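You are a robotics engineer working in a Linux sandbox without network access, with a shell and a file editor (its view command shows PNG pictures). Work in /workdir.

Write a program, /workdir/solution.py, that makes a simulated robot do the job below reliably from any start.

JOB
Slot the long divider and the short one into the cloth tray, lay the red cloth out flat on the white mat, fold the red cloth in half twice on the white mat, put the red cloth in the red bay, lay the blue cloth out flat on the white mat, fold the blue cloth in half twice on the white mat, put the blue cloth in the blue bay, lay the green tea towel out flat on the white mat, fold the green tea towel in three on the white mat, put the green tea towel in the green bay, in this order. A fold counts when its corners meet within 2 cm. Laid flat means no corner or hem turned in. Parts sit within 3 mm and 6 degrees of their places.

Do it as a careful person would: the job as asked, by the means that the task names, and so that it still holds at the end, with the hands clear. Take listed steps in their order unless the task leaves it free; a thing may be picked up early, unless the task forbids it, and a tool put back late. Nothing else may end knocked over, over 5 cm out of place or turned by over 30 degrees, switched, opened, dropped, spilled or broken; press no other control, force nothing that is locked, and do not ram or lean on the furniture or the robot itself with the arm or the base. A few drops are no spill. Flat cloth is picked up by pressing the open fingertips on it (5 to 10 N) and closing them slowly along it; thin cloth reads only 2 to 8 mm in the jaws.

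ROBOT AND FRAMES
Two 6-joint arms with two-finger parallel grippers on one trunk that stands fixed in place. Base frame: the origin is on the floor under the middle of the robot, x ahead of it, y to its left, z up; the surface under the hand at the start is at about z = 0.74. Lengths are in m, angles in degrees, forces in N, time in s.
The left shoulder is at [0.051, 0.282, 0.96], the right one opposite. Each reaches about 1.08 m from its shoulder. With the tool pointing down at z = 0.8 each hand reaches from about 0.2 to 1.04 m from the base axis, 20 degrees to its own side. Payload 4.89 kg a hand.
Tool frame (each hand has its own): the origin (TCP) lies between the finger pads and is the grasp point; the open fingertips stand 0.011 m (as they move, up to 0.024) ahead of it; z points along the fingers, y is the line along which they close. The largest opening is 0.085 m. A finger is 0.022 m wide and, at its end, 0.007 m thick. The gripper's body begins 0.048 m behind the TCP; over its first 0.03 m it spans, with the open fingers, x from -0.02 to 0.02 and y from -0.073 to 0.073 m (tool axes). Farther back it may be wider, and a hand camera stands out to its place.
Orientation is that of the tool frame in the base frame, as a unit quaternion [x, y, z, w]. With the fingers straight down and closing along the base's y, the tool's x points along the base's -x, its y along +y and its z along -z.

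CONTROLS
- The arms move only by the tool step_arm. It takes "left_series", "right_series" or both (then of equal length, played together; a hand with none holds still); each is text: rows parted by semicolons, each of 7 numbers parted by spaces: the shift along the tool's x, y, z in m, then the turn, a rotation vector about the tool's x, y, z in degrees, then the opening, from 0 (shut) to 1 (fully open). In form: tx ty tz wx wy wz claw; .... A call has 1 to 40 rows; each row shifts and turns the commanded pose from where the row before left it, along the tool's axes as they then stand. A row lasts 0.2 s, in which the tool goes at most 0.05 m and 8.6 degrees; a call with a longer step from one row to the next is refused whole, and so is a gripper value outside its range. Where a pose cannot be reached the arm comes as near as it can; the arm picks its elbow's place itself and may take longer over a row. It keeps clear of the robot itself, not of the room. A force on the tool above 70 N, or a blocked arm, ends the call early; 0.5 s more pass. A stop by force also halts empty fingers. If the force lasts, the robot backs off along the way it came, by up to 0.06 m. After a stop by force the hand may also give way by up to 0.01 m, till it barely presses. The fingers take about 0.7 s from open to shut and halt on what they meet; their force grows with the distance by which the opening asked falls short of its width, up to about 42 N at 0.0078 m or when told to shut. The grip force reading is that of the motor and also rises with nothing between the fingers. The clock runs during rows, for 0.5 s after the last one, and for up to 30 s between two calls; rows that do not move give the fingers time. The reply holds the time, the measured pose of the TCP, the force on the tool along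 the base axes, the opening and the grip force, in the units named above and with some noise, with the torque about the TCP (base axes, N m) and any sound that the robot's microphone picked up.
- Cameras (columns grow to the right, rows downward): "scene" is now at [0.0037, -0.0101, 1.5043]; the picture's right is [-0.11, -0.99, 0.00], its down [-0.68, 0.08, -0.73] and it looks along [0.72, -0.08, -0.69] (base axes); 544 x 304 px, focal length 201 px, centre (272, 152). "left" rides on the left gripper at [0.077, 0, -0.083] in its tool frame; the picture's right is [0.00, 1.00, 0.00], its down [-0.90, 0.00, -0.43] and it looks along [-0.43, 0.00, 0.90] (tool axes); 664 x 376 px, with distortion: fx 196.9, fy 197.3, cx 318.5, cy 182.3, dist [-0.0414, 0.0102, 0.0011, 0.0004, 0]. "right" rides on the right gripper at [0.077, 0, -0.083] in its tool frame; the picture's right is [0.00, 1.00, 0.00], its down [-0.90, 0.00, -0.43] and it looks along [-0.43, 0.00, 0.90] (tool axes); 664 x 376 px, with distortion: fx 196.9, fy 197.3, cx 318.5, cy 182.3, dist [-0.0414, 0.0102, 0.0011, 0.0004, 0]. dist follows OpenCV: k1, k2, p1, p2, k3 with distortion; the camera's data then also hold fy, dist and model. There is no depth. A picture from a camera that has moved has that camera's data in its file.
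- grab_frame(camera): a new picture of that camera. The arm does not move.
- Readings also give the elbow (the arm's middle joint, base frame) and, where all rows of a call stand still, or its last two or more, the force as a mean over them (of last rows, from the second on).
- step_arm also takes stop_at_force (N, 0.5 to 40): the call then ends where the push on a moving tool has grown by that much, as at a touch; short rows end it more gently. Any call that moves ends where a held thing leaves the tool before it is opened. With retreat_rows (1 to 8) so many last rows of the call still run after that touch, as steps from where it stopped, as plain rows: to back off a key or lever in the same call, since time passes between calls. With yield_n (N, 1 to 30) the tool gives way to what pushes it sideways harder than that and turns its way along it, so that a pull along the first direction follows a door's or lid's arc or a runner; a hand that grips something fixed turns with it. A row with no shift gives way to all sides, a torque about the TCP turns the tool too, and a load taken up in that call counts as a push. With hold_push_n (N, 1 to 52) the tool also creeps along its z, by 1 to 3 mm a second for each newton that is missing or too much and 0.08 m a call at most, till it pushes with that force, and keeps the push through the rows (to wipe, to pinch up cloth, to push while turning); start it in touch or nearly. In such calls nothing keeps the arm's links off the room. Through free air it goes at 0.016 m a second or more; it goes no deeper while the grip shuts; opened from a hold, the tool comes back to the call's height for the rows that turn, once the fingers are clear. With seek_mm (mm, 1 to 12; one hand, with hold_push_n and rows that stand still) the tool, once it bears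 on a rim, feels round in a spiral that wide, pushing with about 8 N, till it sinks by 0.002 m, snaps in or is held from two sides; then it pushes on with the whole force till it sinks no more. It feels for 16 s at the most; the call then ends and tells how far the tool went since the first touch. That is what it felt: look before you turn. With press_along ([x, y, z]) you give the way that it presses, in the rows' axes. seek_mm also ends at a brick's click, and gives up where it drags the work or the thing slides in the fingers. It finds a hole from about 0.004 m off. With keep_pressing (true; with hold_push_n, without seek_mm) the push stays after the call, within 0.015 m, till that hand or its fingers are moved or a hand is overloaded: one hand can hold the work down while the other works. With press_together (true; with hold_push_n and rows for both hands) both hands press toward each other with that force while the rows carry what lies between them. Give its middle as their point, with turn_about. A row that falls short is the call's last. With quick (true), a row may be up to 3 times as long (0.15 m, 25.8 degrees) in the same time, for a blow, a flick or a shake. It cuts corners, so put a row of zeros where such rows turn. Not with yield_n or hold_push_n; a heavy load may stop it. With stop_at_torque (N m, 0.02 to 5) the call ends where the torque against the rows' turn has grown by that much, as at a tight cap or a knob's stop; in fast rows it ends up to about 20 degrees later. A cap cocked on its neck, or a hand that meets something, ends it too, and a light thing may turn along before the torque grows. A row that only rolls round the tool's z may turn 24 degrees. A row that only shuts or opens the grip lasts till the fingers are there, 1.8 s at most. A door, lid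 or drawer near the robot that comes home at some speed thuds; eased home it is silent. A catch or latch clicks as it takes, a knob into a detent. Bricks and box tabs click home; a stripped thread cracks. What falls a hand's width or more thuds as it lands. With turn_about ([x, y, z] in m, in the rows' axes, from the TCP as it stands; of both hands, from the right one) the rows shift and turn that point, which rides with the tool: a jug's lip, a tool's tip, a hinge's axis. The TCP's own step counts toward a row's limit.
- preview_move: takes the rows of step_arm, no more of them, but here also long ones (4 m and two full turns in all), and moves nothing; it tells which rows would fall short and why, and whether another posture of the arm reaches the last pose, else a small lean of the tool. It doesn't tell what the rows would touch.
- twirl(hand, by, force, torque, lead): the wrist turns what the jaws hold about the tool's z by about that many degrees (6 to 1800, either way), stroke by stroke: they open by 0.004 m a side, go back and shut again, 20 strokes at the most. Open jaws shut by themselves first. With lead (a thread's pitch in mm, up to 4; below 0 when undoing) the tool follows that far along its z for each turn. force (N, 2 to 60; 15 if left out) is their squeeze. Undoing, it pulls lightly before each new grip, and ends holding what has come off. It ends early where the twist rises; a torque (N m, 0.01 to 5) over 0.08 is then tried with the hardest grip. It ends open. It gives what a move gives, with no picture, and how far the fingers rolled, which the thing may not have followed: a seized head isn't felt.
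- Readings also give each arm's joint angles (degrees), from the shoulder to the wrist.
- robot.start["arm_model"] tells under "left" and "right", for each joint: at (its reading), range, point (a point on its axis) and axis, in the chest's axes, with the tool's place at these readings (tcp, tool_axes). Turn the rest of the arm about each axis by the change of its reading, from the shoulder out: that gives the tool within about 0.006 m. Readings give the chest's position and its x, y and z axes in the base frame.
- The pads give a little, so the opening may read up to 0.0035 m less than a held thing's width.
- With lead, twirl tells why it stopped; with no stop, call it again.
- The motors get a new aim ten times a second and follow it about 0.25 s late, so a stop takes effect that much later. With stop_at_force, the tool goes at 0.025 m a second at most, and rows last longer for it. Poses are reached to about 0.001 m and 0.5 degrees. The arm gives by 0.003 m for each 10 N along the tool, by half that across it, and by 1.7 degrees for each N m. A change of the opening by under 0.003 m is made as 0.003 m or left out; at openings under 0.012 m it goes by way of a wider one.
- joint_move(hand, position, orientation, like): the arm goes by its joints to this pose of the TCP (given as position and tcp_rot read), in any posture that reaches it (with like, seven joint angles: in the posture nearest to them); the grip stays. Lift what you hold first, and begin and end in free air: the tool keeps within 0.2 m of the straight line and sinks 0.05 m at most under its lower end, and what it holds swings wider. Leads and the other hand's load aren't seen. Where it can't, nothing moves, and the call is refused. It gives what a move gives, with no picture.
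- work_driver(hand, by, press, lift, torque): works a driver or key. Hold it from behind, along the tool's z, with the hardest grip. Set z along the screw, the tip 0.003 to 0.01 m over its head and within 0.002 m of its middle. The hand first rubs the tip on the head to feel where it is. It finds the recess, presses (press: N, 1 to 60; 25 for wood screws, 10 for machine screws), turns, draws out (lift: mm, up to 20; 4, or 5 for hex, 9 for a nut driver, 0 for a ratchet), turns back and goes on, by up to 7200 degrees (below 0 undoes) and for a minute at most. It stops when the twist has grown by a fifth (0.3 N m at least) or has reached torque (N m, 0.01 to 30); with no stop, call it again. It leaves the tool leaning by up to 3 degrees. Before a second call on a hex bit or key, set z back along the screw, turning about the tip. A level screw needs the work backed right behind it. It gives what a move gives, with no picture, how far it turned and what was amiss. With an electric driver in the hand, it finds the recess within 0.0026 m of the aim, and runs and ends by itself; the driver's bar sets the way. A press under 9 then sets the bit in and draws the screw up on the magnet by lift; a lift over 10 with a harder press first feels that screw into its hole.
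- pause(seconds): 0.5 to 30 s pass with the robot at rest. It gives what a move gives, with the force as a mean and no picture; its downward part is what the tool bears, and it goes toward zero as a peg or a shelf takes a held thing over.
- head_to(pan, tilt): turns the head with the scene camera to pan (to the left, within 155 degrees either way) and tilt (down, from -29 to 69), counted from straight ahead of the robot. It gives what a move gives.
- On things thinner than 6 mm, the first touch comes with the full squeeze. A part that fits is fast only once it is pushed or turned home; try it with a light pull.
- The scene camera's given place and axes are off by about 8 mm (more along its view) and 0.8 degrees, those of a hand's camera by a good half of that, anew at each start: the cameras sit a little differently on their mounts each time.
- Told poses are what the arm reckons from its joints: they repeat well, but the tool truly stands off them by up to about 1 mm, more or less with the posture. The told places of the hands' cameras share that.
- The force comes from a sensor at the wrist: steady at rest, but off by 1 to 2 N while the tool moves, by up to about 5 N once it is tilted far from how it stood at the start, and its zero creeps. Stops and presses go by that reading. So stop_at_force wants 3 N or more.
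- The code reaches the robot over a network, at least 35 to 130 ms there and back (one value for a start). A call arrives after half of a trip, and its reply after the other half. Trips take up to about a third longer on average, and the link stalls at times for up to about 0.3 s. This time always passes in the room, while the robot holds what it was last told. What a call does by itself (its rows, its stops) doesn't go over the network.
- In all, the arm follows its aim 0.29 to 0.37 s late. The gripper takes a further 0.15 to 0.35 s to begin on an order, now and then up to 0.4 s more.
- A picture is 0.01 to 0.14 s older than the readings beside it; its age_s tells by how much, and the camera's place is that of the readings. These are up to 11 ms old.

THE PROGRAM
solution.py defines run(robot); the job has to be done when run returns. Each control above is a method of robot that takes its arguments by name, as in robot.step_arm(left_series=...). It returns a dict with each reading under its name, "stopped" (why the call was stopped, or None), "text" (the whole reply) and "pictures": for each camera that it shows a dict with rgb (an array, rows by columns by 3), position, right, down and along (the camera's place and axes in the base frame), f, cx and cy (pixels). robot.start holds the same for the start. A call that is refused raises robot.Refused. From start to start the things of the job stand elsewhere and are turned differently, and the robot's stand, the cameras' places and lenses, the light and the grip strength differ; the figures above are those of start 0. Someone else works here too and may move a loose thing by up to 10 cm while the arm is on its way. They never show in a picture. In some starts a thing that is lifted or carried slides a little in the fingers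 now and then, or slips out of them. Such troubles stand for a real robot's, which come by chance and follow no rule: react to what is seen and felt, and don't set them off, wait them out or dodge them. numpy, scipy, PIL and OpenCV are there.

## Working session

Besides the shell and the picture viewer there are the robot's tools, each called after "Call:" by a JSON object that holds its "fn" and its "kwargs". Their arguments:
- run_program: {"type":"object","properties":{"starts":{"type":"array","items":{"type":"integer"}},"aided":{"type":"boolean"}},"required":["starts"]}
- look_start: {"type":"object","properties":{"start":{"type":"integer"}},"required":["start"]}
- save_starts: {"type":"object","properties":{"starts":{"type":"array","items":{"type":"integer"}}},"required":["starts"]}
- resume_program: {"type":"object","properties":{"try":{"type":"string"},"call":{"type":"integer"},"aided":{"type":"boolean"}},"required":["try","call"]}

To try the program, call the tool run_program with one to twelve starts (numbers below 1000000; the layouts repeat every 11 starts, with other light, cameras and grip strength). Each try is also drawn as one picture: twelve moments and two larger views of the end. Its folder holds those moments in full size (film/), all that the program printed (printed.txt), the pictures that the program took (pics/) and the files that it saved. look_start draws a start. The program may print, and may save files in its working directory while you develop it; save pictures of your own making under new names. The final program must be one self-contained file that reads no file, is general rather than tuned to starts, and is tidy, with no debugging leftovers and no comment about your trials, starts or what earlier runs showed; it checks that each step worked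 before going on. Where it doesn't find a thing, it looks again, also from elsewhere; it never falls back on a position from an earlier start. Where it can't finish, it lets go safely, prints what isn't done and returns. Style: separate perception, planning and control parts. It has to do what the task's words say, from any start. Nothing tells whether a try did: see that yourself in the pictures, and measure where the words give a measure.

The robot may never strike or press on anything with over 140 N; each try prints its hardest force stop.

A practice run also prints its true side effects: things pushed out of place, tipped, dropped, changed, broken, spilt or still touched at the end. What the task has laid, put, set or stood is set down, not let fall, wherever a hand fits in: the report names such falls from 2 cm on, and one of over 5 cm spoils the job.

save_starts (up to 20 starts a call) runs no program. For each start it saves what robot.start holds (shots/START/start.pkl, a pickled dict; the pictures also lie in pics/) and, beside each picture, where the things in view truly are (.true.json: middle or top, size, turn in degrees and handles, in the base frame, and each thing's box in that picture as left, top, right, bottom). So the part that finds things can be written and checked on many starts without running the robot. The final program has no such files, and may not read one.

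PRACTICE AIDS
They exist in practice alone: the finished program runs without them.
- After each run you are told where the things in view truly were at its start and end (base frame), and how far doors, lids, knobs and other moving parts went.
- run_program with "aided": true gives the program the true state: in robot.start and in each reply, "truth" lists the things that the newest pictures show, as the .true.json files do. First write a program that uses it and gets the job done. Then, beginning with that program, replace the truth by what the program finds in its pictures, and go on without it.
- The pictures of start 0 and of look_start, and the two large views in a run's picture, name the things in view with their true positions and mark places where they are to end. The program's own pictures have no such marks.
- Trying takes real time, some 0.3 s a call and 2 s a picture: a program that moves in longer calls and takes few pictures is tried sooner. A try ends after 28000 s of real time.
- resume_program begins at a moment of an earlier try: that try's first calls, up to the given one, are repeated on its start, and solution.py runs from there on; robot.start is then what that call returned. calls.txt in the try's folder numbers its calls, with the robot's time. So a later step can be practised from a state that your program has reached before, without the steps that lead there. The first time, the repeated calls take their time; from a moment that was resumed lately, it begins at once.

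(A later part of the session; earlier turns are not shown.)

Call:
{"fn": "run_program", "kwargs": {"starts": [0,2,3,4,5,7,8,9,10,18,19,20], "aided": true}}

```text
start 0: the program ran to its end; ended at 1746 s after 695 calls; force stops 0; side effects: none; picture: runs/031_start0/film.png
truly, at the start (base frame, m): long divider middle [1.071, 0.129, 0.765], turned 50.0 degrees; short divider middle [0.936, 0.209, 0.771], turned -85.0 degrees; red cloth middle [0.74, 0.204, 0.755], its own corners [[0.727, 0.285, 0.741], [0.707, 0.188, 0.753], [0.7, 0.096, 0.743], [0.718, 0.15, 0.743]], 27% lying open; white mat top [0.74, -0.08, 0.742], turned -90.0 degrees; red bay top [0.692, -0.37, 0.744], turned -90.0 degrees; blue cloth middle [0.834, 0.211, 0.757], its own corners [[0.847, 0.188, 0.741], [0.799, 0.135, 0.75], [0.886, 0.243, 0.766], [0.883, 0.247, 0.741]], 18% lying open; blue bay top [0.692, -0.53, 0.744], turned -90.0 degrees; green tea towel middle [0.708, 0.374, 0.757], its own corners [[0.766, 0.448, 0.751], [0.744, 0.371, 0.741], [0.687, 0.29, 0.745], [0.659, 0.414, 0.741]], 21% lying open; green bay top [0.851, -0.45, 0.744], turned -90.0 degrees; divider stand middle [0.958, 0.21, 0.751], turned -85.0 degrees; cloth tray middle [0.77, -0.45, 0.757], turned -90.0 degrees; red tape gun middle [0.764, 0.554, 0.769], turned 10.0 degrees
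truly, at the end (base frame, m): long divider middle [0.774, -0.449, 0.769], turned -90.0 degrees; short divider middle [0.692, -0.449, 0.769], turned 0.0 degrees; red cloth middle [0.704, -0.376, 0.753], its own corners [[0.649, -0.324, 0.758], [0.647, -0.332, 0.747], [0.641, -0.348, 0.768], [0.65, -0.35, 0.769]], 24% lying open; white mat top [0.74, -0.08, 0.742], turned -90.0 degrees; red bay top [0.692, -0.37, 0.744], turned -90.0 degrees; blue cloth middle [0.738, -0.075, 0.746], its own corners [[0.626, -0.195, 0.755], [0.857, -0.188, 0.754], [0.851, 0.046, 0.749], [0.66, 0.028, 0.775]], 87% lying open; blue bay top [0.692, -0.53, 0.744], turned -90.0 degrees; green tea towel middle [0.708, 0.374, 0.757], its own corners [[0.766, 0.448, 0.751], [0.744, 0.371, 0.741], [0.687, 0.29, 0.745], [0.659, 0.414, 0.741]], 21% lying open; green bay top [0.851, -0.45, 0.744], turned -90.0 degrees; cloth tray middle [0.769, -0.45, 0.757], turned -90.0 degrees; divider stand middle [0.957, 0.21, 0.751], turned -85.0 degrees

start 2: the program ran to its end; ended at 1750 s after 735 calls; force stops 0; side effects: none; picture: runs/031_start2/film.png
truly, at the start (base frame, m): long divider middle [1.031, 0.042, 0.771], turned -63.0 degrees; short divider middle [0.992, 0.022, 0.771], turned -63.0 degrees; red cloth middle [0.696, 0.089, 0.758], its own corners [[0.679, 0.156, 0.741], [0.662, 0.058, 0.741], [0.71, -0.012, 0.743], [0.782, 0.037, 0.743]], 29% lying open; white mat top [0.74, -0.18, 0.742], turned -90.0 degrees; red bay top [0.692, -0.47, 0.744], turned -90.0 degrees; blue cloth middle [0.811, 0.104, 0.759], its own corners [[0.837, 0.093, 0.741], [0.747, 0.033, 0.741], [0.911, 0.165, 0.741], [0.812, 0.191, 0.741]], 33% lying open; blue bay top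 [0.692, -0.63, 0.744], turned -90.0 degrees; green tea towel middle [0.708, 0.274, 0.757], its own corners [[0.766, 0.348, 0.751], [0.744, 0.271, 0.741], [0.687, 0.19, 0.745], [0.659, 0.314, 0.741]], 21% lying open; green bay top [0.851, -0.55, 0.744], turned -90.0 degrees; red tape gun middle [0.764, 0.454, 0.769], turned 10.0 degrees; divider stand middle [1.011, 0.032, 0.751], turned -63.0 degrees; cloth tray middle [0.77, -0.55, 0.757], turned -90.0 degrees
truly, at the end (base frame, m): long divider middle [0.775, -0.549, 0.769], turned -90.0 degrees; short divider middle [0.694, -0.55, 0.769], turned -180.0 degrees; red cloth middle [0.697, -0.475, 0.754], its own corners [[0.643, -0.535, 0.745], [0.659, -0.531, 0.749], [0.666, -0.536, 0.771], [0.639, -0.529, 0.761]], 23% lying open; white mat top [0.74, -0.18, 0.742], turned -90.0 degrees; red bay top [0.693, -0.47, 0.744], turned -90.0 degrees; blue cloth middle [0.735, -0.154, 0.745], its own corners [[0.843, -0.275, 0.743], [0.623, -0.261, 0.743], [0.624, -0.042, 0.751], [0.854, -0.035, 0.743]], 93% lying open; blue bay top [0.693, -0.63, 0.744], turned -90.0 degrees; green tea towel middle [0.707, 0.272, 0.755], its own corners [[0.773, 0.348, 0.75], [0.745, 0.271, 0.741], [0.689, 0.19, 0.743], [0.659, 0.314, 0.741]], 22% lying open; green bay top [0.852, -0.55, 0.744], turned -90.0 degrees; cloth tray middle [0.77, -0.55, 0.757], turned -90.0 degrees; divider stand middle [1.009, 0.031, 0.751], turned -62.0 degrees
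truly, parts that move: brown carton right bottom flap turns from 90 (shut) to 0 (open) degrees: -0 at the start, -0 to -0 on the way, -0 at the end; brown carton back bottom flap turns from 90 (shut) to 0 (open) degrees: 0 at the start, 0 to 0 on the way, 0 at the end; brown carton right wall turns from 90 (shut) to 0 (open) degrees: 2 at the start, 2 to 2 on the way, 2 at the end; brown carton back wall turns from 90 (shut) to 0 (open) degrees: 178 at the start, 178 to 178 on the way, 178 at the end; brown carton back top flap turns from 90 (shut) to 0 (open) degrees: 0 at the start, 0 to 0 on the way, 0 at the end

start 3: the program ran to its end; ended at 1729 s after 715 calls; force stops 1, the hardest at 70 N; side effects: none; picture: runs/031_start3/film.png
truly, at the start (base frame, m): long divider middle [1.009, 0.194, 0.771], turned -65.0 degrees; short divider middle [0.969, 0.175, 0.771], turned -65.0 degrees; red cloth middle [0.712, 0.169, 0.758], its own corners [[0.68, 0.255, 0.741], [0.686, 0.144, 0.749], [0.688, 0.086, 0.743], [0.794, 0.113, 0.741]], 29% lying open; white mat top [0.74, -0.08, 0.742], turned -90.0 degrees; red bay top [0.692, -0.37, 0.744], turned -90.0 degrees; blue cloth middle [0.818, 0.21, 0.755], its own corners [[0.849, 0.194, 0.741], [0.799, 0.12, 0.764], [0.832, 0.149, 0.747], [0.861, 0.31, 0.741]], 31% lying open; blue bay top [0.692, -0.53, 0.744], turned -90.0 degrees; green tea towel middle [0.708, 0.374, 0.757], its own corners [[0.766, 0.448, 0.751], [0.744, 0.371, 0.741], [0.687, 0.29, 0.745], [0.659, 0.414, 0.741]], 21% lying open; red tape gun middle [0.764, 0.554, 0.769], turned 10.0 degrees
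truly, at the end (base frame, m): long divider middle [0.775, -0.449, 0.769], turned 90.0 degrees; short divider middle [0.693, -0.449, 0.769], turned -180.0 degrees; red cloth middle [0.718, -0.083, 0.745], its own corners [[0.836, 0.029, 0.743], [0.614, 0.04, 0.747], [0.594, -0.194, 0.753], [0.824, -0.178, 0.745]], 90% lying open; white mat top [0.74, -0.08, 0.742], turned -90.0 degrees; red bay top [0.693, -0.369, 0.744], turned -90.0 degrees; blue cloth middle [0.818, 0.21, 0.755], its own corners [[0.849, 0.194, 0.741], [0.799, 0.12, 0.764], [0.832, 0.149, 0.747], [0.861, 0.31, 0.741]], 31% lying open; blue bay top [0.693, -0.529, 0.744], turned -90.0 degrees; green tea towel middle [0.708, 0.374, 0.757], its own corners [[0.766, 0.448, 0.751], [0.744, 0.371, 0.741], [0.687, 0.29, 0.745], [0.659, 0.414, 0.741]], 21% lying open; green bay top [0.852, -0.45, 0.744], turned -90.0 degrees; cloth tray middle [0.77, -0.45, 0.757], turned -90.0 degrees; divider stand middle [0.989, 0.184, 0.751], turned -65.0 degrees

start 4: the program ran to its end; ended at 1796 s after 755 calls; force stops 0; side effects: none; picture: runs/031_start4/film.png
truly, at the start (base frame, m): long divider middle [0.964, 0.29, 0.765], turned -94.0 degrees; short divider middle [1.058, 0.19, 0.771], turned -108.0 degrees; red cloth middle [0.724, 0.211, 0.756], its own corners [[0.654, 0.31, 0.741], [0.669, 0.197, 0.744], [0.707, 0.13, 0.743], [0.776, 0.168, 0.741]], 29% lying open; white mat top [0.74, -0.03, 0.742], turned -90.0 degrees; red bay top [0.692, -0.32, 0.744], turned -90.0 degrees; blue cloth middle [0.834, 0.261, 0.757], its own corners [[0.847, 0.238, 0.741], [0.8, 0.185, 0.749], [0.885, 0.293, 0.766], [0.883, 0.297, 0.741]], 18% lying open; blue bay top [0.692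, -0.48, 0.744], turned -90.0 degrees; green tea towel middle [0.668, 0.404, 0.755], its own corners [[0.723, 0.518, 0.741], [0.706, 0.408, 0.741], [0.713, 0.331, 0.745], [0.593, 0.381, 0.741]], 30% lying open; green bay top [0.851, -0.4, 0.744], turned -90.0 degrees; red tape gun middle [0.764, 0.604, 0.769], turned 10.0 degrees; cloth tray middle [0.77, -0.4, 0.757], turned -90.0 degrees
truly, at the end (base frame, m): long divider middle [0.775, -0.424, 0.769], turned 90.0 degrees; short divider middle [0.694, -0.425, 0.769], turned 1.0 degrees; red cloth middle [0.704, -0.349, 0.753], its own corners [[0.656, -0.413, 0.751], [0.677, -0.385, 0.756], [0.678, -0.41, 0.745], [0.665, -0.4, 0.758]], 23% lying open; white mat top [0.74, -0.03, 0.742], turned -90.0 degrees; red bay top [0.693, -0.345, 0.744], turned -90.0 degrees; blue cloth middle [0.702, -0.507, 0.752], its own corners [[0.644, -0.557, 0.756], [0.647, -0.554, 0.761], [0.652, -0.56, 0.747], [0.651, -0.561, 0.757]], 24% lying open; blue bay top [0.694, -0.505, 0.744], turned -90.0 degrees; green tea towel middle [0.713, -0.023, 0.745], its own corners [[0.818, 0.152, 0.743], [0.591, 0.13, 0.758], [0.609, -0.19, 0.743], [0.818, -0.186, 0.743]], 91% lying open; green bay top [0.852, -0.424, 0.744], turned -90.0 degrees; cloth tray middle [0.771, -0.424, 0.757], turned -90.0 degrees; divider stand middle [1.044, 0.188, 0.751], turned -129.0 degrees
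truly, parts that move: brown carton right bottom flap turns from 90 (shut) to 0 (open) degrees: -0 at the start, -0 to -0 on the way, -0 at the end; brown carton right wall turns from 90 (shut) to 0 (open) degrees: 2 at the start, 2 to 2 on the way, 2 at the end; brown carton back bottom flap turns from 90 (shut) to 0 (open) degrees: 0 at the start, 0 to 0 on the way, 0 at the end; brown carton back wall turns from 90 (shut) to 0 (open) degrees: 178 at the start, 178 to 178 on the way, 178 at the end; brown carton right top flap turns from 90 (shut) to 0 (open) degrees: -0 at the start, -0 to -0 on the way, -0 at the end; brown carton back top flap turns from 90 (shut) to 0 (open) degrees: 0 at the start, 0 to 0 on the way, 0 at the end

start 5: the program ran to its end; ended at 1816 s after 727 calls; force stops 2, the hardest at 70 N; side effects: none; picture: runs/031_start5/film.png
truly, at the start (base frame, m): long divider middle [0.984, 0.158, 0.771], turned -92.0 degrees; short divider middle [0.94, 0.16, 0.771], turned -92.0 degrees; red cloth middle [0.719, 0.172, 0.759], its own corners [[0.639, 0.229, 0.741], [0.685, 0.151, 0.741], [0.685, 0.099, 0.743], [0.734, 0.131, 0.786]], 20% lying open; white mat top [0.74, -0.08, 0.742], turned -90.0 degrees; red bay top [0.692, -0.37, 0.744], turned -90.0 degrees; blue cloth middle [0.825, 0.197, 0.759], its own corners [[0.859, 0.17, 0.741], [0.796, 0.126, 0.741], [0.876, 0.153, 0.771], [0.856, 0.305, 0.741]], 31% lying open; blue bay top [0.692, -0.53, 0.744], turned -90.0 degrees; green tea towel middle [0.745, 0.355, 0.757], its own corners [[0.807, 0.461, 0.741], [0.788, 0.353, 0.741], [0.783, 0.287, 0.743], [0.66, 0.357, 0.741]], 28% lying open; green bay top [0.851, -0.45, 0.744], turned -90.0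 degrees; red tape gun middle [0.764, 0.554, 0.769], turned 10.0 degrees; cloth tray middle [0.77, -0.45, 0.757], turned -90.0 degrees; divider stand middle [0.962, 0.159, 0.751], turned -92.0 degrees
truly, at the end (base frame, m): long divider middle [0.773, -0.45, 0.769], turned 90.0 degrees; short divider middle [0.691, -0.45, 0.769], turned 0.0 degrees; red cloth middle [0.735, -0.162, 0.752], its own corners [[0.666, -0.238, 0.748], [0.845, -0.175, 0.743], [0.662, -0.229, 0.743], [0.731, -0.114, 0.743]], 34% lying open; white mat top [0.74, -0.08, 0.742], turned -90.0 degrees; red bay top [0.692, -0.37, 0.744], turned -90.0 degrees; blue cloth middle [0.825, 0.197, 0.759], its own corners [[0.858, 0.17, 0.741], [0.796, 0.125, 0.741], [0.876, 0.154, 0.771], [0.856, 0.305, 0.741]], 31% lying open; blue bay top [0.692, -0.53, 0.744], turned -90.0 degrees; green tea towel middle [0.745, 0.355, 0.757], its own corners [[0.807, 0.461, 0.741], [0.788, 0.353, 0.741], [0.783, 0.287, 0.743], [0.66, 0.357, 0.741]], 28% lying open; green bay top [0.851, -0.45, 0.744], turned -90.0 degrees; cloth tray middle [0.769, -0.45, 0.757], turned -90.0 degrees; divider stand middle [0.962, 0.159, 0.751], turned -90.0 degrees

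start 7: the program ran to its end; ended at 2063 s after 1016 calls; force stops 0; side effects: none; picture: runs/031_start7/film.png
truly, at the start (base frame, m): long divider middle [1.073, 0.195, 0.765], turned 78.0 degrees; short divider middle [0.93, 0.202, 0.771], turned -92.0 degrees; red cloth middle [0.732, 0.199, 0.759], its own corners [[0.698, 0.301, 0.741], [0.682, 0.187, 0.745], [0.708, 0.09, 0.743], [0.753, 0.208, 0.795]], 26% lying open; white mat top [0.74, -0.08, 0.742], turned -90.0 degrees; red bay top [0.692, -0.37, 0.744], turned -90.0 degrees; blue cloth middle [0.834, 0.211, 0.757], its own corners [[0.847, 0.188, 0.741], [0.799, 0.135, 0.75], [0.885, 0.243, 0.766], [0.883, 0.247, 0.741]], 18% lying open; blue bay top [0.692, -0.53, 0.744], turned -90.0 degrees; green tea towel middle [0.708, 0.374, 0.757], its own corners [[0.766, 0.448, 0.751], [0.744, 0.371, 0.741], [0.686, 0.29, 0.748], [0.659, 0.414, 0.741]], 21% lying open; green bay top [0.851, -0.45, 0.744], turned -90.0 degrees
truly, at the end (base frame, m): long divider middle [0.774, -0.448, 0.769], turned -90.0 degrees; short divider middle [0.693, -0.448, 0.769], turned 0.0 degrees; red cloth middle [0.71, -0.372, 0.754], its own corners [[0.657, -0.311, 0.759], [0.645, -0.328, 0.752], [0.648, -0.33, 0.745], [0.669, -0.335, 0.752]], 24% lying open; white mat top [0.74, -0.08, 0.742], turned -90.0 degrees; red bay top [0.692, -0.368, 0.744], turned -90.0 degrees; blue cloth middle [0.707, -0.534, 0.752], its own corners [[0.651, -0.469, 0.745], [0.656, -0.512, 0.765], [0.649, -0.501, 0.769], [0.65, -0.493, 0.751]], 25% lying open; blue bay top [0.693, -0.528, 0.744], turned -90.0 degrees; green tea towel middle [0.708, 0.374, 0.757], its own corners [[0.766, 0.448, 0.751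], [0.744, 0.371, 0.741], [0.687, 0.29, 0.745], [0.659, 0.414, 0.741]], 21% lying open; green bay top [0.852, -0.448, 0.744], turned -90.0 degrees; cloth tray middle [0.77, -0.448, 0.757], turned -90.0 degrees; red tape gun middle [0.764, 0.554, 0.769], turned 10.0 degrees
truly, parts that move: brown carton right wall turns from 90 (shut) to 0 (open) degrees: 2 at the start, 2 to 2 on the way, 2 at the end; brown carton back wall turns from 90 (shut) to 0 (open) degrees: 178 at the start, 178 to 178 on the way, 178 at the end; brown carton back top flap turns from 90 (shut) to 0 (open) degrees: 0 at the start, 0 to 0 on the way, 0 at the end; brown carton back bottom flap turns from 90 (shut) to 0 (open) degrees: 0 at the start, 0 to 0 on the way, 0 at the end; brown carton right top flap turns from 90 (shut) to 0 (open) degrees: -0 at the start, -0 to -0 on the way, -0 at the end; brown carton right bottom flap turns from 90 (shut) to 0 (open) degrees: -0 at the start, -0 to -0 on the way, -0 at the end
Stopped because a move was cut short: stopped in row 7 (right hand): the arm was blocked; the commanded pose is now the measured one. Not done: lay out, fold and stow the blue cloth; lay out, fold and stow the green tea towel.

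start 8: the program ran to its end; ended at 1722 s after 725 calls; force stops 0; side effects: none; picture: runs/031_start8/film.png
truly, at the start (base frame, m): long divider middle [1.109, 0.263, 0.765], turned -86.0 degrees; short divider middle [0.933, 0.28, 0.771], turned -90.0 degrees; red cloth middle [0.724, 0.215, 0.757], its own corners [[0.718, 0.293, 0.741], [0.666, 0.246, 0.746], [0.695, 0.102, 0.743], [0.747, 0.192, 0.786]], 32% lying open; white mat top [0.74, -0.03, 0.742], turned -90.0 degrees; red bay top [0.692, -0.32, 0.744], turned -90.0 degrees; blue cloth middle [0.834, 0.261, 0.757], its own corners [[0.847, 0.238, 0.741], [0.799, 0.185, 0.75], [0.886, 0.293, 0.766], [0.883, 0.297, 0.741]], 18% lying open; blue bay top [0.692, -0.48, 0.744], turned -90.0 degrees; green tea towel middle [0.651, 0.398, 0.754], its own corners [[0.726, 0.495, 0.741], [0.696, 0.396, 0.741], [0.686, 0.339, 0.741], [0.591, 0.402, 0.741]], 31% lying open; green bay top [0.851, -0.4, 0.744], turned -90.0 degrees
truly, at the end (base frame, m): long divider middle [0.771, -0.423, 0.769], turned 89.0 degrees; short divider middle [0.69, -0.422, 0.769], turned 180.0 degrees; red cloth middle [0.686, -0.346, 0.758], its own corners [[0.632, -0.396, 0.756], [0.612, -0.383, 0.762], [0.655, -0.397, 0.776], [0.666, -0.402, 0.772]], 24% lying open; white mat top [0.74, -0.03, 0.742], turned -90.0 degrees; red bay top [0.691, -0.343, 0.744], turned -91.0 degrees; blue cloth middle [0.691, -0.501, 0.752], its own corners [[0.643, -0.45, 0.748], [0.65, -0.434, 0.748], [0.614, -0.444, 0.745], [0.669, -0.443, 0.752]], 27% lying open; blue bay top [0.689, -0.503, 0.744], turned -91.0 degrees; green tea towel middle [0.754, -0.025, 0.746], its own corners [[0.608, -0.058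, 0.743], [0.608, -0.11, 0.755], [0.891, -0.132, 0.759], [0.933, 0.047, 0.743]], 66% lying open; green bay top [0.849, -0.424, 0.744], turned -91.0 degrees; cloth tray middle [0.767, -0.423, 0.757], turned -91.0 degrees; divider stand middle [0.954, 0.28, 0.751], turned -90.0 degrees
truly, parts that move: brown carton right bottom flap turns from 90 (shut) to 0 (open) degrees: -0 at the start, -0 to -0 on the way, -0 at the end; brown carton right wall turns from 90 (shut) to 0 (open) degrees: 2 at the start, 2 to 2 on the way, 2 at the end; brown carton back bottom flap turns from 90 (shut) to 0 (open) degrees: 0 at the start, 0 to 0 on the way, 0 at the end; brown carton back wall turns from 90 (shut) to 0 (open) degrees: 178 at the start, 178 to 178 on the way, 178 at the end; brown carton right top flap turns from 90 (shut) to 0 (open) degrees: -0 at the start, -0 to -0 on the way, -0 at the end; brown carton back top flap turns from 90 (shut) to 0 (open) degrees: 0 at the start, 0 to 0 on the way, 0 at the end

start 9: the program ran to its end; ended at 1746 s after 733 calls; force stops 0; side effects: none; picture: runs/031_start9/film.png
truly, at the start (base frame, m): long divider middle [0.978, -0.108, 0.771], turned -81.0 degrees; short divider middle [0.935, -0.114, 0.771], turned -81.0 degrees; red cloth middle [0.714, -0.136, 0.758], its own corners [[0.706, -0.046, 0.741], [0.668, -0.136, 0.743], [0.642, -0.228, 0.745], [0.762, -0.203, 0.755]], 32% lying open; white mat top [0.74, -0.38, 0.742], turned -90.0 degrees; red bay top [0.692, -0.67, 0.744], turned -90.0 degrees; blue cloth middle [0.808, -0.114, 0.756], its own corners [[0.84, -0.118, 0.742], [0.772, -0.189, 0.741], [0.868, -0.154, 0.746], [0.822, 0.001, 0.741]], 29% lying open; blue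 bay top [0.692, -0.83, 0.744], turned -90.0 degrees; green tea towel middle [0.708, 0.074, 0.757], its own corners [[0.766, 0.148, 0.751], [0.744, 0.071, 0.741], [0.687, -0.01, 0.745], [0.659, 0.114, 0.741]], 21% lying open; green bay top [0.851, -0.75, 0.744], turned -90.0 degrees; red tape gun middle [0.764, 0.254, 0.769], turned 10.0 degrees
truly, at the end (base frame, m): long divider middle [0.774, -0.752, 0.769], turned -90.0 degrees; short divider middle [0.692, -0.752, 0.769], turned 180.0 degrees; red cloth middle [0.703, -0.673, 0.754], its own corners [[0.642, -0.614, 0.745], [0.645, -0.621, 0.745], [0.647, -0.618, 0.745], [0.695, -0.635, 0.75]], 24% lying open; white mat top [0.74, -0.38, 0.742], turned -90.0 degrees; red bay top [0.692, -0.671, 0.744], turned -90.0 degrees; blue cloth middle [0.696, -0.834, 0.754], its own corners [[0.657, -0.76, 0.745], [0.634, -0.8, 0.745], [0.629, -0.795, 0.747], [0.647, -0.792, 0.748]], 25% lying open; blue bay top [0.692, -0.831, 0.744], turned -90.0 degrees; green tea towel middle [0.704, -0.338, 0.746], its own corners [[0.641, -0.164, 0.742], [0.78, -0.19, 0.751], [0.803, -0.514, 0.747], [0.634, -0.487, 0.749]], 77% lying open; green bay top [0.851, -0.751, 0.744], turned -90.0 degrees; cloth tray middle [0.77, -0.751, 0.757], turned -90.0 degrees; divider stand middle [0.957, -0.111, 0.751], turned -81.0 degrees
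truly, parts that move: brown carton right bottom flap turns from 90 (shut) to 0 (open) degrees: -0 at the start, -0 to -0 on the way, -0 at the end; brown carton back bottom flap turns from 90 (shut) to 0 (open) degrees: 0 at the start, 0 to 0 on the way, 0 at the end; brown carton right wall turns from 90 (shut) to 0 (open) degrees: 2 at the start, 2 to 2 on the way, 2 at the end; brown carton back wall turns from 90 (shut) to 0 (open) degrees: 178 at the start, 178 to 178 on the way, 178 at the end; brown carton front bottom flap turns from 90 (shut) to 0 (open) degrees: 0 at the start, 0 to 0 on the way, 0 at the end; brown carton left bottom flap turns from 90 (shut) to 0 (open) degrees: 0 at the start, 0 to 0 on the way, 0 at the end; brown carton back top flap turns from 90 (shut) to 0 (open) degrees: 0 at the start, 0 to 0 on the way, 0 at the end; brown carton right top flap turns from 90 (shut) to 0 (open) degrees: -0 at the start, -0 to -0 on the way, -0 at the end

start 10: the program ran to its end; ended at 1706 s after 752 calls; force stops 0; side effects: none; picture: runs/031_start10/film.png
truly, at the start (base frame, m): long divider middle [1.098, 0.28, 0.765], turned -104.0 degrees; short divider middle [0.93, 0.21, 0.771], turned -93.0 degrees; red cloth middle [0.737, 0.203, 0.758], its own corners [[0.707, 0.264, 0.741], [0.702, 0.155, 0.751], [0.731, 0.088, 0.743], [0.716, 0.186, 0.781]], 25% lying open; white mat top [0.74, -0.08, 0.742], turned -90.0 degrees; red bay top [0.692, -0.37, 0.744], turned -90.0 degrees; blue cloth middle [0.834, 0.211, 0.757], its own corners [[0.847, 0.188, 0.741], [0.799, 0.135, 0.75], [0.886, 0.243, 0.766], [0.883, 0.247, 0.741]], 18% lying open; blue bay top [0.692, -0.53, 0.744], turned -90.0 degrees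; green tea towel middle [0.708, 0.374, 0.757], its own corners [[0.766, 0.448, 0.751], [0.744, 0.371, 0.741], [0.687, 0.29, 0.745], [0.659, 0.414, 0.741]], 21% lying open; green bay top [0.851, -0.45, 0.744], turned -90.0 degrees
truly, at the end (base frame, m): long divider middle [0.773, -0.475, 0.769], turned -92.0 degrees; short divider middle [0.692, -0.472, 0.769], turned 178.0 degrees; red cloth middle [0.707, -0.401, 0.753], its own corners [[0.646, -0.34, 0.746], [0.635, -0.37, 0.748], [0.637, -0.362, 0.745], [0.662, -0.347, 0.753]], 26% lying open; white mat top [0.74, -0.08, 0.742], turned -90.0 degrees; red bay top [0.694, -0.392, 0.744], turned -92.0 degrees; blue cloth middle [0.693, -0.558, 0.755], its own corners [[0.636, -0.514, 0.777], [0.64, -0.532, 0.773], [0.641, -0.496, 0.75], [0.644, -0.511, 0.758]], 23% lying open; blue bay top [0.688, -0.552, 0.744], turned -92.0 degrees; green tea towel middle [0.74, -0.073, 0.745], its own corners [[0.554, 0.024, 0.737], [0.59, -0.205, 0.753], [0.914, -0.169, 0.741], [0.872, 0.06, 0.743]], 93% lying open; green bay top [0.85, -0.478, 0.744], turned -92.0 degrees; cloth tray middle [0.769, -0.475, 0.757], turned -92.0 degrees; divider stand middle [0.952, 0.209, 0.751], turned -93.0 degrees
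truly, parts that move: brown carton right wall turns from 90 (shut) to 0 (open) degrees: 2 at the start, 2 to 2 on the way, 2 at the end; brown carton right bottom flap turns from 90 (shut) to 0 (open) degrees: -0 at the start, -0 to -0 on the way, -0 at the end; brown carton right top flap turns from 90 (shut) to 0 (open) degrees: -0 at the start, -0 to -0 on the way, -0 at the end; brown carton back wall turns from 90 (shut) to 0 (open) degrees: 178 at the start, 178 to 178 on the way, 178 at the end; brown carton back bottom flap turns from 90 (shut) to 0 (open) degrees: 0 at the start, 0 to 0 on the way, 0 at the end; brown carton back top flap turns from 90 (shut) to 0 (open) degrees: 0 at the start, 0 to 0 on the way, 0 at the end

start 18: the program ran to its end; ended at 1725 s after 688 calls; force stops 1, the hardest at 70 N; side effects: none; picture: runs/031_start18/film.png
truly, at the start (base frame, m): long divider middle [1.073, 0.195, 0.765], turned 78.0 degrees; short divider middle [0.93, 0.202, 0.771], turned -92.0 degrees; red cloth middle [0.732, 0.199, 0.759], its own corners [[0.698, 0.301, 0.741], [0.682, 0.187, 0.745], [0.708, 0.09, 0.743], [0.753, 0.208, 0.795]], 26% lying open; white mat top [0.74, -0.08, 0.742], turned -90.0 degrees; red bay top [0.692, -0.37, 0.744], turned -90.0 degrees; blue cloth middle [0.834, 0.211, 0.757], its own corners [[0.847, 0.188, 0.741], [0.799, 0.135, 0.75], [0.885, 0.243, 0.766], [0.883, 0.247, 0.741]], 18% lying open; blue bay top [0.692, -0.53, 0.744], turned -90.0 degrees; green tea towel middle [0.708, 0.374, 0.757], its own corners [[0.766, 0.448, 0.751], [0.744, 0.371, 0.741], [0.686, 0.29, 0.748], [0.659, 0.414, 0.741]], 21% lying open; green bay top [0.851, -0.45, 0.744], turned -90.0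 degrees; red tape gun middle [0.764, 0.554, 0.769], turned 10.0 degrees
truly, at the end (base frame, m): long divider middle [0.772, -0.476, 0.769], turned -92.0 degrees; short divider middle [0.69, -0.474, 0.769], turned 179.0 degrees; red cloth middle [0.7, -0.391, 0.754], its own corners [[0.64, -0.336, 0.75], [0.664, -0.341, 0.756], [0.678, -0.317, 0.745], [0.656, -0.339, 0.75]], 24% lying open; white mat top [0.74, -0.08, 0.742], turned -90.0 degrees; red bay top [0.692, -0.394, 0.744], turned -92.0 degrees; blue cloth middle [0.711, -0.553, 0.753], its own corners [[0.661, -0.492, 0.746], [0.665, -0.495, 0.748], [0.653, -0.498, 0.753], [0.655, -0.512, 0.774]], 23% lying open; blue bay top [0.688, -0.554, 0.744], turned -92.0 degrees; green tea towel middle [0.722, -0.086, 0.745], its own corners [[0.861, 0.067, 0.747], [0.634, 0.096, 0.748], [0.583, -0.241, 0.741], [0.773, -0.255, 0.744]], 91% lying open; green bay top [0.849, -0.478, 0.744], turned -92.0 degrees; divider stand middle [0.951, 0.202, 0.751], turned -91.0 degrees; cloth tray middle [0.767, -0.476, 0.757], turned -92.0 degrees
truly, parts that move: brown carton right wall turns from 90 (shut) to 0 (open) degrees: 2 at the start, 2 to 2 on the way, 2 at the end; brown carton right bottom flap turns from 90 (shut) to 0 (open) degrees: -0 at the start, -0 to -0 on the way, -0 at the end; brown carton back wall turns from 90 (shut) to 0 (open) degrees: 178 at the start, 178 to 178 on the way, 178 at the end; brown carton right top flap turns from 90 (shut) to 0 (open) degrees: -0 at the start, -0 to -0 on the way, -0 at the end; brown carton back bottom flap turns from 90 (shut) to 0 (open) degrees: 0 at the start, 0 to 0 on the way, 0 at the end; brown carton back top flap turns from 90 (shut) to 0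 (open) degrees: 0 at the start, 0 to 0 on the way, 0 at the end

start 19: the program ran to its end; ended at 1958 s after 881 calls; force stops 4, the hardest at 70 N; side effects: none; picture: runs/031_start19/film.png
truly, at the start (base frame, m): long divider middle [1.109, 0.263, 0.765], turned -86.0 degrees; short divider middle [0.933, 0.28, 0.771], turned -90.0 degrees; red cloth middle [0.724, 0.215, 0.757], its own corners [[0.718, 0.293, 0.741], [0.666, 0.246, 0.746], [0.695, 0.102, 0.743], [0.747, 0.192, 0.786]], 32% lying open; white mat top [0.74, -0.03, 0.742], turned -90.0 degrees; red bay top [0.692, -0.32, 0.744], turned -90.0 degrees; blue cloth middle [0.834, 0.261, 0.757], its own corners [[0.847, 0.238, 0.741], [0.799, 0.185, 0.75], [0.886, 0.293, 0.766], [0.883, 0.297, 0.741]], 18% lying open; blue bay top [0.692, -0.48, 0.744], turned -90.0 degrees; green tea towel middle [0.651, 0.398, 0.754], its own corners [[0.726, 0.495, 0.741], [0.696, 0.396, 0.741], [0.686, 0.339, 0.741], [0.591, 0.402, 0.741]], 31% lying open; green bay top [0.851, -0.4, 0.744], turned -90.0 degrees; red tape gun middle [0.764, 0.604, 0.769], turned 10.0 degrees; cloth tray middle [0.77, -0.4, 0.757], turned -90.0 degrees
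truly, at the end (base frame, m): long divider middle [0.774, -0.4, 0.769], turned 90.0 degrees; short divider middle [0.692, -0.4, 0.769], turned -180.0 degrees; red cloth middle [0.695, -0.32, 0.752], its own corners [[0.638, -0.262, 0.746], [0.648, -0.264, 0.751], [0.65, -0.253, 0.75], [0.627, -0.274, 0.745]], 25% lying open; white mat top [0.74, -0.03, 0.742], turned -90.0 degrees; red bay top [0.692, -0.32, 0.744], turned -90.0 degrees; blue cloth middle [0.709, -0.052, 0.755], its own corners [[0.63, -0.125, 0.748], [0.702, -0.08, 0.743], [0.695, -0.006, 0.743], [0.702, -0.108, 0.77]], 27% lying open; blue bay top [0.692, -0.48, 0.744], turned -90.0 degrees; green tea towel middle [0.651, 0.398, 0.754], its own corners [[0.726, 0.495, 0.741], [0.696, 0.396, 0.741], [0.686, 0.339, 0.741], [0.591, 0.402, 0.741]], 31% lying open; green bay top [0.851, -0.4, 0.744], turned -90.0 degrees; cloth tray middle [0.77, -0.4, 0.757], turned -90.0 degrees; divider stand middle [0.954, 0.28, 0.751], turned -90.0 degrees

start 20: the program ran to its end; ended at 1848 s after 810 calls; force stops 0; side effects: none; picture: runs/031_start20/film.png
truly, at the start (base frame, m): long divider middle [0.978, -0.108, 0.771], turned -81.0 degrees; short divider middle [0.935, -0.114, 0.771], turned -81.0 degrees; red cloth middle [0.714, -0.136, 0.758], its own corners [[0.706, -0.046, 0.741], [0.668, -0.136, 0.743], [0.642, -0.228, 0.745], [0.762, -0.203, 0.755]], 32% lying open; white mat top [0.74, -0.38, 0.742], turned -90.0 degrees; red bay top [0.692, -0.67, 0.744], turned -90.0 degrees; blue cloth middle [0.808, -0.114, 0.756], its own corners [[0.84, -0.118, 0.742], [0.772, -0.189, 0.741], [0.868, -0.154, 0.746], [0.822, 0.001, 0.741]], 29% lying open; blue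 bay top [0.692, -0.83, 0.744], turned -90.0 degrees; green tea towel middle [0.708, 0.074, 0.757], its own corners [[0.766, 0.148, 0.751], [0.744, 0.071, 0.741], [0.687, -0.01, 0.745], [0.659, 0.114, 0.741]], 21% lying open; green bay top [0.851, -0.75, 0.744], turned -90.0 degrees; red tape gun middle [0.764, 0.254, 0.769], turned 10.0 degrees; cloth tray middle [0.77, -0.75, 0.757], turned -90.0 degrees
truly, at the end (base frame, m): long divider middle [0.771, -0.751, 0.769], turned -91.0 degrees; short divider middle [0.689, -0.75, 0.769], turned -1.0 degrees; red cloth middle [0.704, -0.669, 0.751], its own corners [[0.648, -0.607, 0.747], [0.658, -0.619, 0.76], [0.65, -0.609, 0.75], [0.647, -0.608, 0.749]], 23% lying open; white mat top [0.74, -0.38, 0.742], turned -90.0 degrees; red bay top [0.691, -0.67, 0.744], turned -91.0 degrees; blue cloth middle [0.68, -0.829, 0.751], its own corners [[0.637, -0.781, 0.759], [0.669, -0.776, 0.771], [0.615, -0.768, 0.758], [0.624, -0.788, 0.767]], 27% lying open; blue bay top [0.689, -0.83, 0.744], turned -91.0 degrees; green tea towel middle [0.708, -0.321, 0.744], its own corners [[0.591, -0.496, 0.744], [0.819, -0.485, 0.743], [0.83, -0.167, 0.741], [0.605, -0.159, 0.741]], 94% lying open; green bay top [0.849, -0.752, 0.744], turned -91.0 degrees; divider stand middle [0.959, -0.111, 0.751], turned -82.0 degrees; cloth tray middle [0.767, -0.751, 0.757], turned -91.0 degrees
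truly, parts that move: brown carton right bottom flap turns from 90 (shut) to 0 (open) degrees: -0 at the start, -0 to -0 on the way, -0 at the end; brown carton back bottom flap turns from 90 (shut) to 0 (open) degrees: 0 at the start, 0 to 0 on the way, 0 at the end; brown carton right wall turns from 90 (shut) to 0 (open) degrees: 2 at the start, 2 to 2 on the way, 2 at the end; brown carton back wall turns from 90 (shut) to 0 (open) degrees: 178 at the start, 178 to 178 on the way, 178 at the end; brown carton front bottom flap turns from 90 (shut) to 0 (open) degrees: 0 at the start, 0 to 0 on the way, 0 at the end; brown carton left bottom flap turns from 90 (shut) to 0 (open) degrees: 0 at the start, 0 to 0 on the way, 0 at the end; brown carton back top flap turns from 90 (shut) to 0 (open) degrees: 0 at the start, 0 to 0 on the way, 0 at the end; brown carton right top flap turns from 90 (shut) to 0 (open) degrees: -0 at the start, -0 to -0 on the way, -0 at the end
```

```bash
cd /workdir; for r in $(ls -d runs/031_* | sort -t t -k3 -n); do echo "== $r"; grep -a 'DONE\|SETBACK\|FLAT\|Error\|DIV\|BAY\|^real' $r/log.txt | cut -c1-170 | head -24; done
```

```text
== runs/031_start0
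  DONE long divider ([0.774, -0.449, 0.769], -90.0) T218
  DONE short divider ([0.692, -0.449, 0.769], 0.0) T334
  FLAT red 8 []
  SETBACK a fold of the red cloth went amiss
  FLAT red 14 []
  SETBACK a fold of the red cloth went amiss
  FLAT red 14 []
  BAY red True at [11, -6] box [133, 126] 8 area 0.97 true [14, 27, 9, 28] z [16, 5, 26, 27] top 36 tray err [0, 2]
  DONE red 36 T2637
  FLAT blue 6 []
  SETBACK a fold of the blue cloth went amiss
real 3640.403206348419
== runs/031_start2
  DONE long divider ([0.774, -0.55, 0.769], -90.0) T181
  DONE short divider ([0.694, -0.55, 0.769], -180.0) T288
  FLAT red 21 []
  SETBACK a fold of the red cloth went amiss
  FLAT red 3 []
  BAY red True at [-1, -5] box [130, 121] 3 area 0.93 true [17, 24, 30, 18] z [3, 7, 29, 19] top 37 tray err [0, 1]
  DONE red 25 T1345
  FLAT blue 5 []
  SETBACK a fold of the blue cloth went amiss
  FLAT blue 10 []
  SETBACK a fold of the blue cloth went amiss
  FLAT blue 10 []
  SETBACK a fold of the blue cloth went amiss
real 3607.5493454933167
== runs/031_start3
  DIV setback long divider the long divider sticks in its slots
  DONE long divider ([0.775, -0.45, 0.769], 90.0) T229
  DONE short divider ([0.693, -0.449, 0.769], -180.0) T337
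  FLAT red 16 []
  SETBACK a fold of the red cloth went amiss
  FLAT red 21 []
  BAY red False at [-18, 4] box [154, 134] -1 area 1.09 true [59, 34, 40, 13] z [24, 45, 25, 17] top 57 tray err [0, 1]
  BAY red False at [-18, 4] box [154, 134] -1 area 1.09 true [59, 34, 40, 13] z [24, 45, 25, 17] top 57 tray err [0, 1]
  SETBACK the red cloth did not come to lie folded in its bay
real 3600.281085252762
== runs/031_start4
  DONE long divider ([0.775, -0.4, 0.769], 90.0) T186
  DONE short divider ([0.694, -0.4, 0.769], 0.0) T302
  FLAT red 12 []
  SETBACK a fold of the red cloth went amiss
  FLAT red 21 []
  BAY red True at [10, -3] box [128, 115] 2 area 0.89 true [35, 27, 21, 17] z [9, 14, 3, 16] top 34 tray err [1, 0]
  DONE red 33 T1956
  FLAT blue 3 []
  BAY blue True at [6, -1] box [136, 122] 1 area 0.99 true [7, 16, 10, 9] z [13, 18, 4, 14] top 27 tray err [1, 0]
  DONE blue 3 T2351
  FLAT green 10 []
  SETBACK a fold of the green tea towel went amiss
real 3631.921133518219
== runs/031_start5
  DONE long divider ([0.773, -0.45, 0.769], 90.0) T206
  DONE short divider ([0.691, -0.45, 0.769], 0.0) T329
  FLAT red 5 []
  SETBACK a fold of the red cloth went amiss
  FLAT red 23 []
  SETBACK a fold of the red cloth went amiss
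real 3628.173291683197
== runs/031_start7
  DONE long divider ([0.774, -0.448, 0.769], -90.0) T197
  DONE short divider ([0.693, -0.448, 0.769], 0.0) T304
  FLAT red 5 []
  BAY red True at [14, -2] box [134, 119] 5 area 0.95 true [22, 8, 23, 28] z [17, 10, 3, 10] top 34 tray err [0, 0]
  DONE red 5 T694
  FLAT blue 9 []
  SETBACK a fold of the blue cloth went amiss
  FLAT blue 12 []
  SETBACK a fold of the blue cloth went amiss
  FLAT blue 24 []
  BAY blue False at [14, -8] box [142, 130] 5 area 1.08 true [48, 14, 20, 25] z [3, 23, 27, 9] top 29 tray err [0, 1]
  BAY blue False at [14, -8] box [142, 130] 5 area 1.08 true [48, 14, 20, 25] z [3, 23, 27, 9] top 29 tray err [0, 1]
  SETBACK a move was cut short: stopped in row 7 (right hand): the arm was blocked; the commanded pose is now the measured one
  BAY blue False at [14, -8] box [142, 131] 4 area 1.08 true [48, 14, 20, 25] z [3, 23, 27, 9] top 29 tray err [0, 1]
  SETBACK a move was cut short: stopped in row 7 (right hand): the arm was blocked; the commanded pose is now the measured one
  BAY blue False at [14, -8] box [142, 130] 5 area 1.08 true [48, 14, 20, 25] z [3, 23, 27, 9] top 29 tray err [0, 1]
  SETBACK a move was cut short: stopped in row 7 (right hand): the arm was blocked; the commanded pose is now the measured one
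  BAY blue False at [14, -8] box [142, 130] 5 area 1.08 true [48, 14, 20, 25] z [3, 23, 27, 9] top 29 tray err [0, 1]
  SETBACK a move was cut short: stopped in row 7 (right hand): the arm was blocked; the commanded pose is now the measured one
  BAY blue False at [13, -8] box [142, 130] 4 area 1.08 true [48, 14, 20, 25] z [3, 23, 27, 9] top 29 tray err [0, 1]
  SETBACK a move was cut short: stopped in row 7 (right hand): the arm was blocked; the commanded pose is now the measured one
  BAY blue False at [14, -9] box [142, 130] 5 area 1.08 true [48, 14, 20, 25] z [3, 23, 27, 9] top 29 tray err [0, 1]
  SETBACK a move was cut short: stopped in row 7 (right hand): the arm was blocked; the commanded pose is now the measured one
  BAY blue False at [13, -9] box [142, 130] 5 area 1.07 true [48, 14, 20, 25] z [3, 23, 27, 9] top 29 tray err [0, 1]
== runs/031_start8
  DONE long divider ([0.773, -0.399, 0.769], 90.0) T197
  DONE short divider ([0.693, -0.399, 0.769], -180.0) T301
  FLAT red 13 []
  BAY red True at [-6, -2] box [135, 132] 0 area 1.01 true [25, 47, 13, 37] z [14, 19, 34, 30] top 45 tray err [-1, 0]
  DONE red 13 T969
  FLAT blue 12 []
  BAY blue True at [-9, -2] box [140, 134] 5 area 1.11 true [17, 38, 57, 28] z [6, 6, 3, 10] top 42 tray err [-1, 0]
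  DONE blue 12 T1644
  FLAT green 25 [('h', 88, 18), ('h', -92, 18)]
  SETBACK a fold of the green tea towel went amiss
real 3633.8928384780884
== runs/031_start9
  DIV setback long divider the long divider does not find its slots
  DONE long divider ([0.774, -0.75, 0.769], -90.0) T268
  DONE short divider ([0.692, -0.752, 0.769], 180.0) T380
  FLAT red 4 []
  BAY red True at [6, -2] box [131, 121] -1 area 0.97 true [8, 4, 51, 57] z [3, 3, 3, 8] top 34 tray err [1, 0]
  DONE red 4 T743
  FLAT blue 5 []
  BAY blue True at [3, -1] box [135, 127] -2 area 1.01 true [46, 7, 18, 34] z [3, 3, 5, 6] top 31 tray err [1, 0]
  DONE blue 5 T1172
  FLAT green 15 []
  SETBACK a fold of the green tea towel went amiss
  FLAT green 19 [('c', -126, 14)]
  SETBACK the green tea towel did not come to lie folded in its bay
real 3613.6325039863586
== runs/031_start10
  DIV setback long divider the fingers met something on their way to the long divider
  DIV setback long divider the fingers met something on their way to the long divider
  DIV setback long divider the fingers met something on their way to the long divider
  DIV setback long divider the long divider sticks in its slots
  DONE long divider ([0.775, -0.45, 0.769], -90.0) T287
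  DONE short divider ([0.693, -0.451, 0.769], 179.0) T397
  FLAT red 5 []
  BAY red True at [9, -6] box [134, 133] 2 area 1.02 true [32, 9, 30, 19] z [3, 7, 3, 11] top 36 tray err [0, -1]
  DONE red 5 T810
  FLAT blue 10 []
  SETBACK a fold of the blue cloth went amiss
  FLAT blue 8 []
  BAY blue True at [4, -8] box [133, 125] 1 area 1.01 true [18, 43, 18, 21] z [35, 31, 7, 16] top 41 tray err [0, 0]
  DONE blue 18 T2101
  FLAT green 9 []
  SETBACK a fold of the green tea towel went amiss
  FLAT green 18 []
  SETBACK a fold of the green tea towel went amiss
real 3635.2788405418396
== runs/031_start18
  DONE long divider ([0.774, -0.449, 0.769], -90.0) T209
  DONE short divider ([0.692, -0.449, 0.769], 180.0) T322
  FLAT red 6 []
  BAY red False at [1, -4] box [144, 118] 3 area 0.90 true [77, 59, 11, 29] z [9, 5, 5, 3] top 38 tray err [-1, 1]
  BAY red False at [0, -5] box [144, 117] 3 area 0.90 true [77, 59, 11, 29] z [9, 5, 5, 3] top 38 tray err [-1, 1]
  SETBACK the red cloth did not come to lie folded in its bay
  FLAT red 22 []
  BAY red True at [4, 4] box [133, 124] -7 area 0.96 true [24, 31, 32, 16] z [8, 14, 3, 8] top 39 tray err [-1, 1]
  DONE red 28 T2116
  FLAT blue 9 []
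  BAY blue True at [20, 0] box [130, 124] 0 area 0.96 true [5, 14, 26, 35] z [4, 5, 11, 32] top 32 tray err [-1, 1]
  DONE blue 9 T2756
  FLAT green 6 []
  SETBACK a fold of the green tea towel went amiss
real 3613.7794172763824
== runs/031_start19
  DONE long divider ([0.774, -0.4, 0.769], 90.0) T197
  DONE short divider ([0.692, -0.4, 0.769], -180.0) T325
  FLAT red 9 []
  BAY red True at [-1, 0] box [139, 119] 6 area 0.99 true [11, 11, 32, 16] z [4, 9, 8, 3] top 37 tray err [-1, 1]
  DONE red 9 T746
real 3620.982492208481
== runs/031_start20
  DIV setback long divider the long divider does not find its slots
  DIV setback long divider the long divider sticks in its slots
  DIV tray moved long divider
  DIV setback long divider the long divider sticks in its slots
  DIV tray moved long divider
  DONE long divider ([0.772, -0.741, 0.769], -90.0) T403
  DONE short divider ([0.69, -0.741, 0.769], 0.0) T539
  FLAT red 6 []
  BAY red True at [10, 0] box [125, 111] 0 area 0.90 true [21, 17, 3, 2] z [5, 18, 8, 7] top 34 tray err [0, 1]
  DONE red 7 T1065
  FLAT blue 22 []
  BAY blue True at [-13, -1] box [139, 128] 2 area 1.11 true [35, 56, 24, 16] z [17, 29, 16, 25] top 32 tray err [0, 1]
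  DONE blue 22 T2369
  FLAT green 19 [('h', -91, 18), ('h', 89, 18)]
  SETBACK a fold of the green tea towel went amiss
  FLAT green 2 []
  SETBACK a fold of the green tea towel went amiss
  FLAT green 2 []
real 3620.910983800888
```

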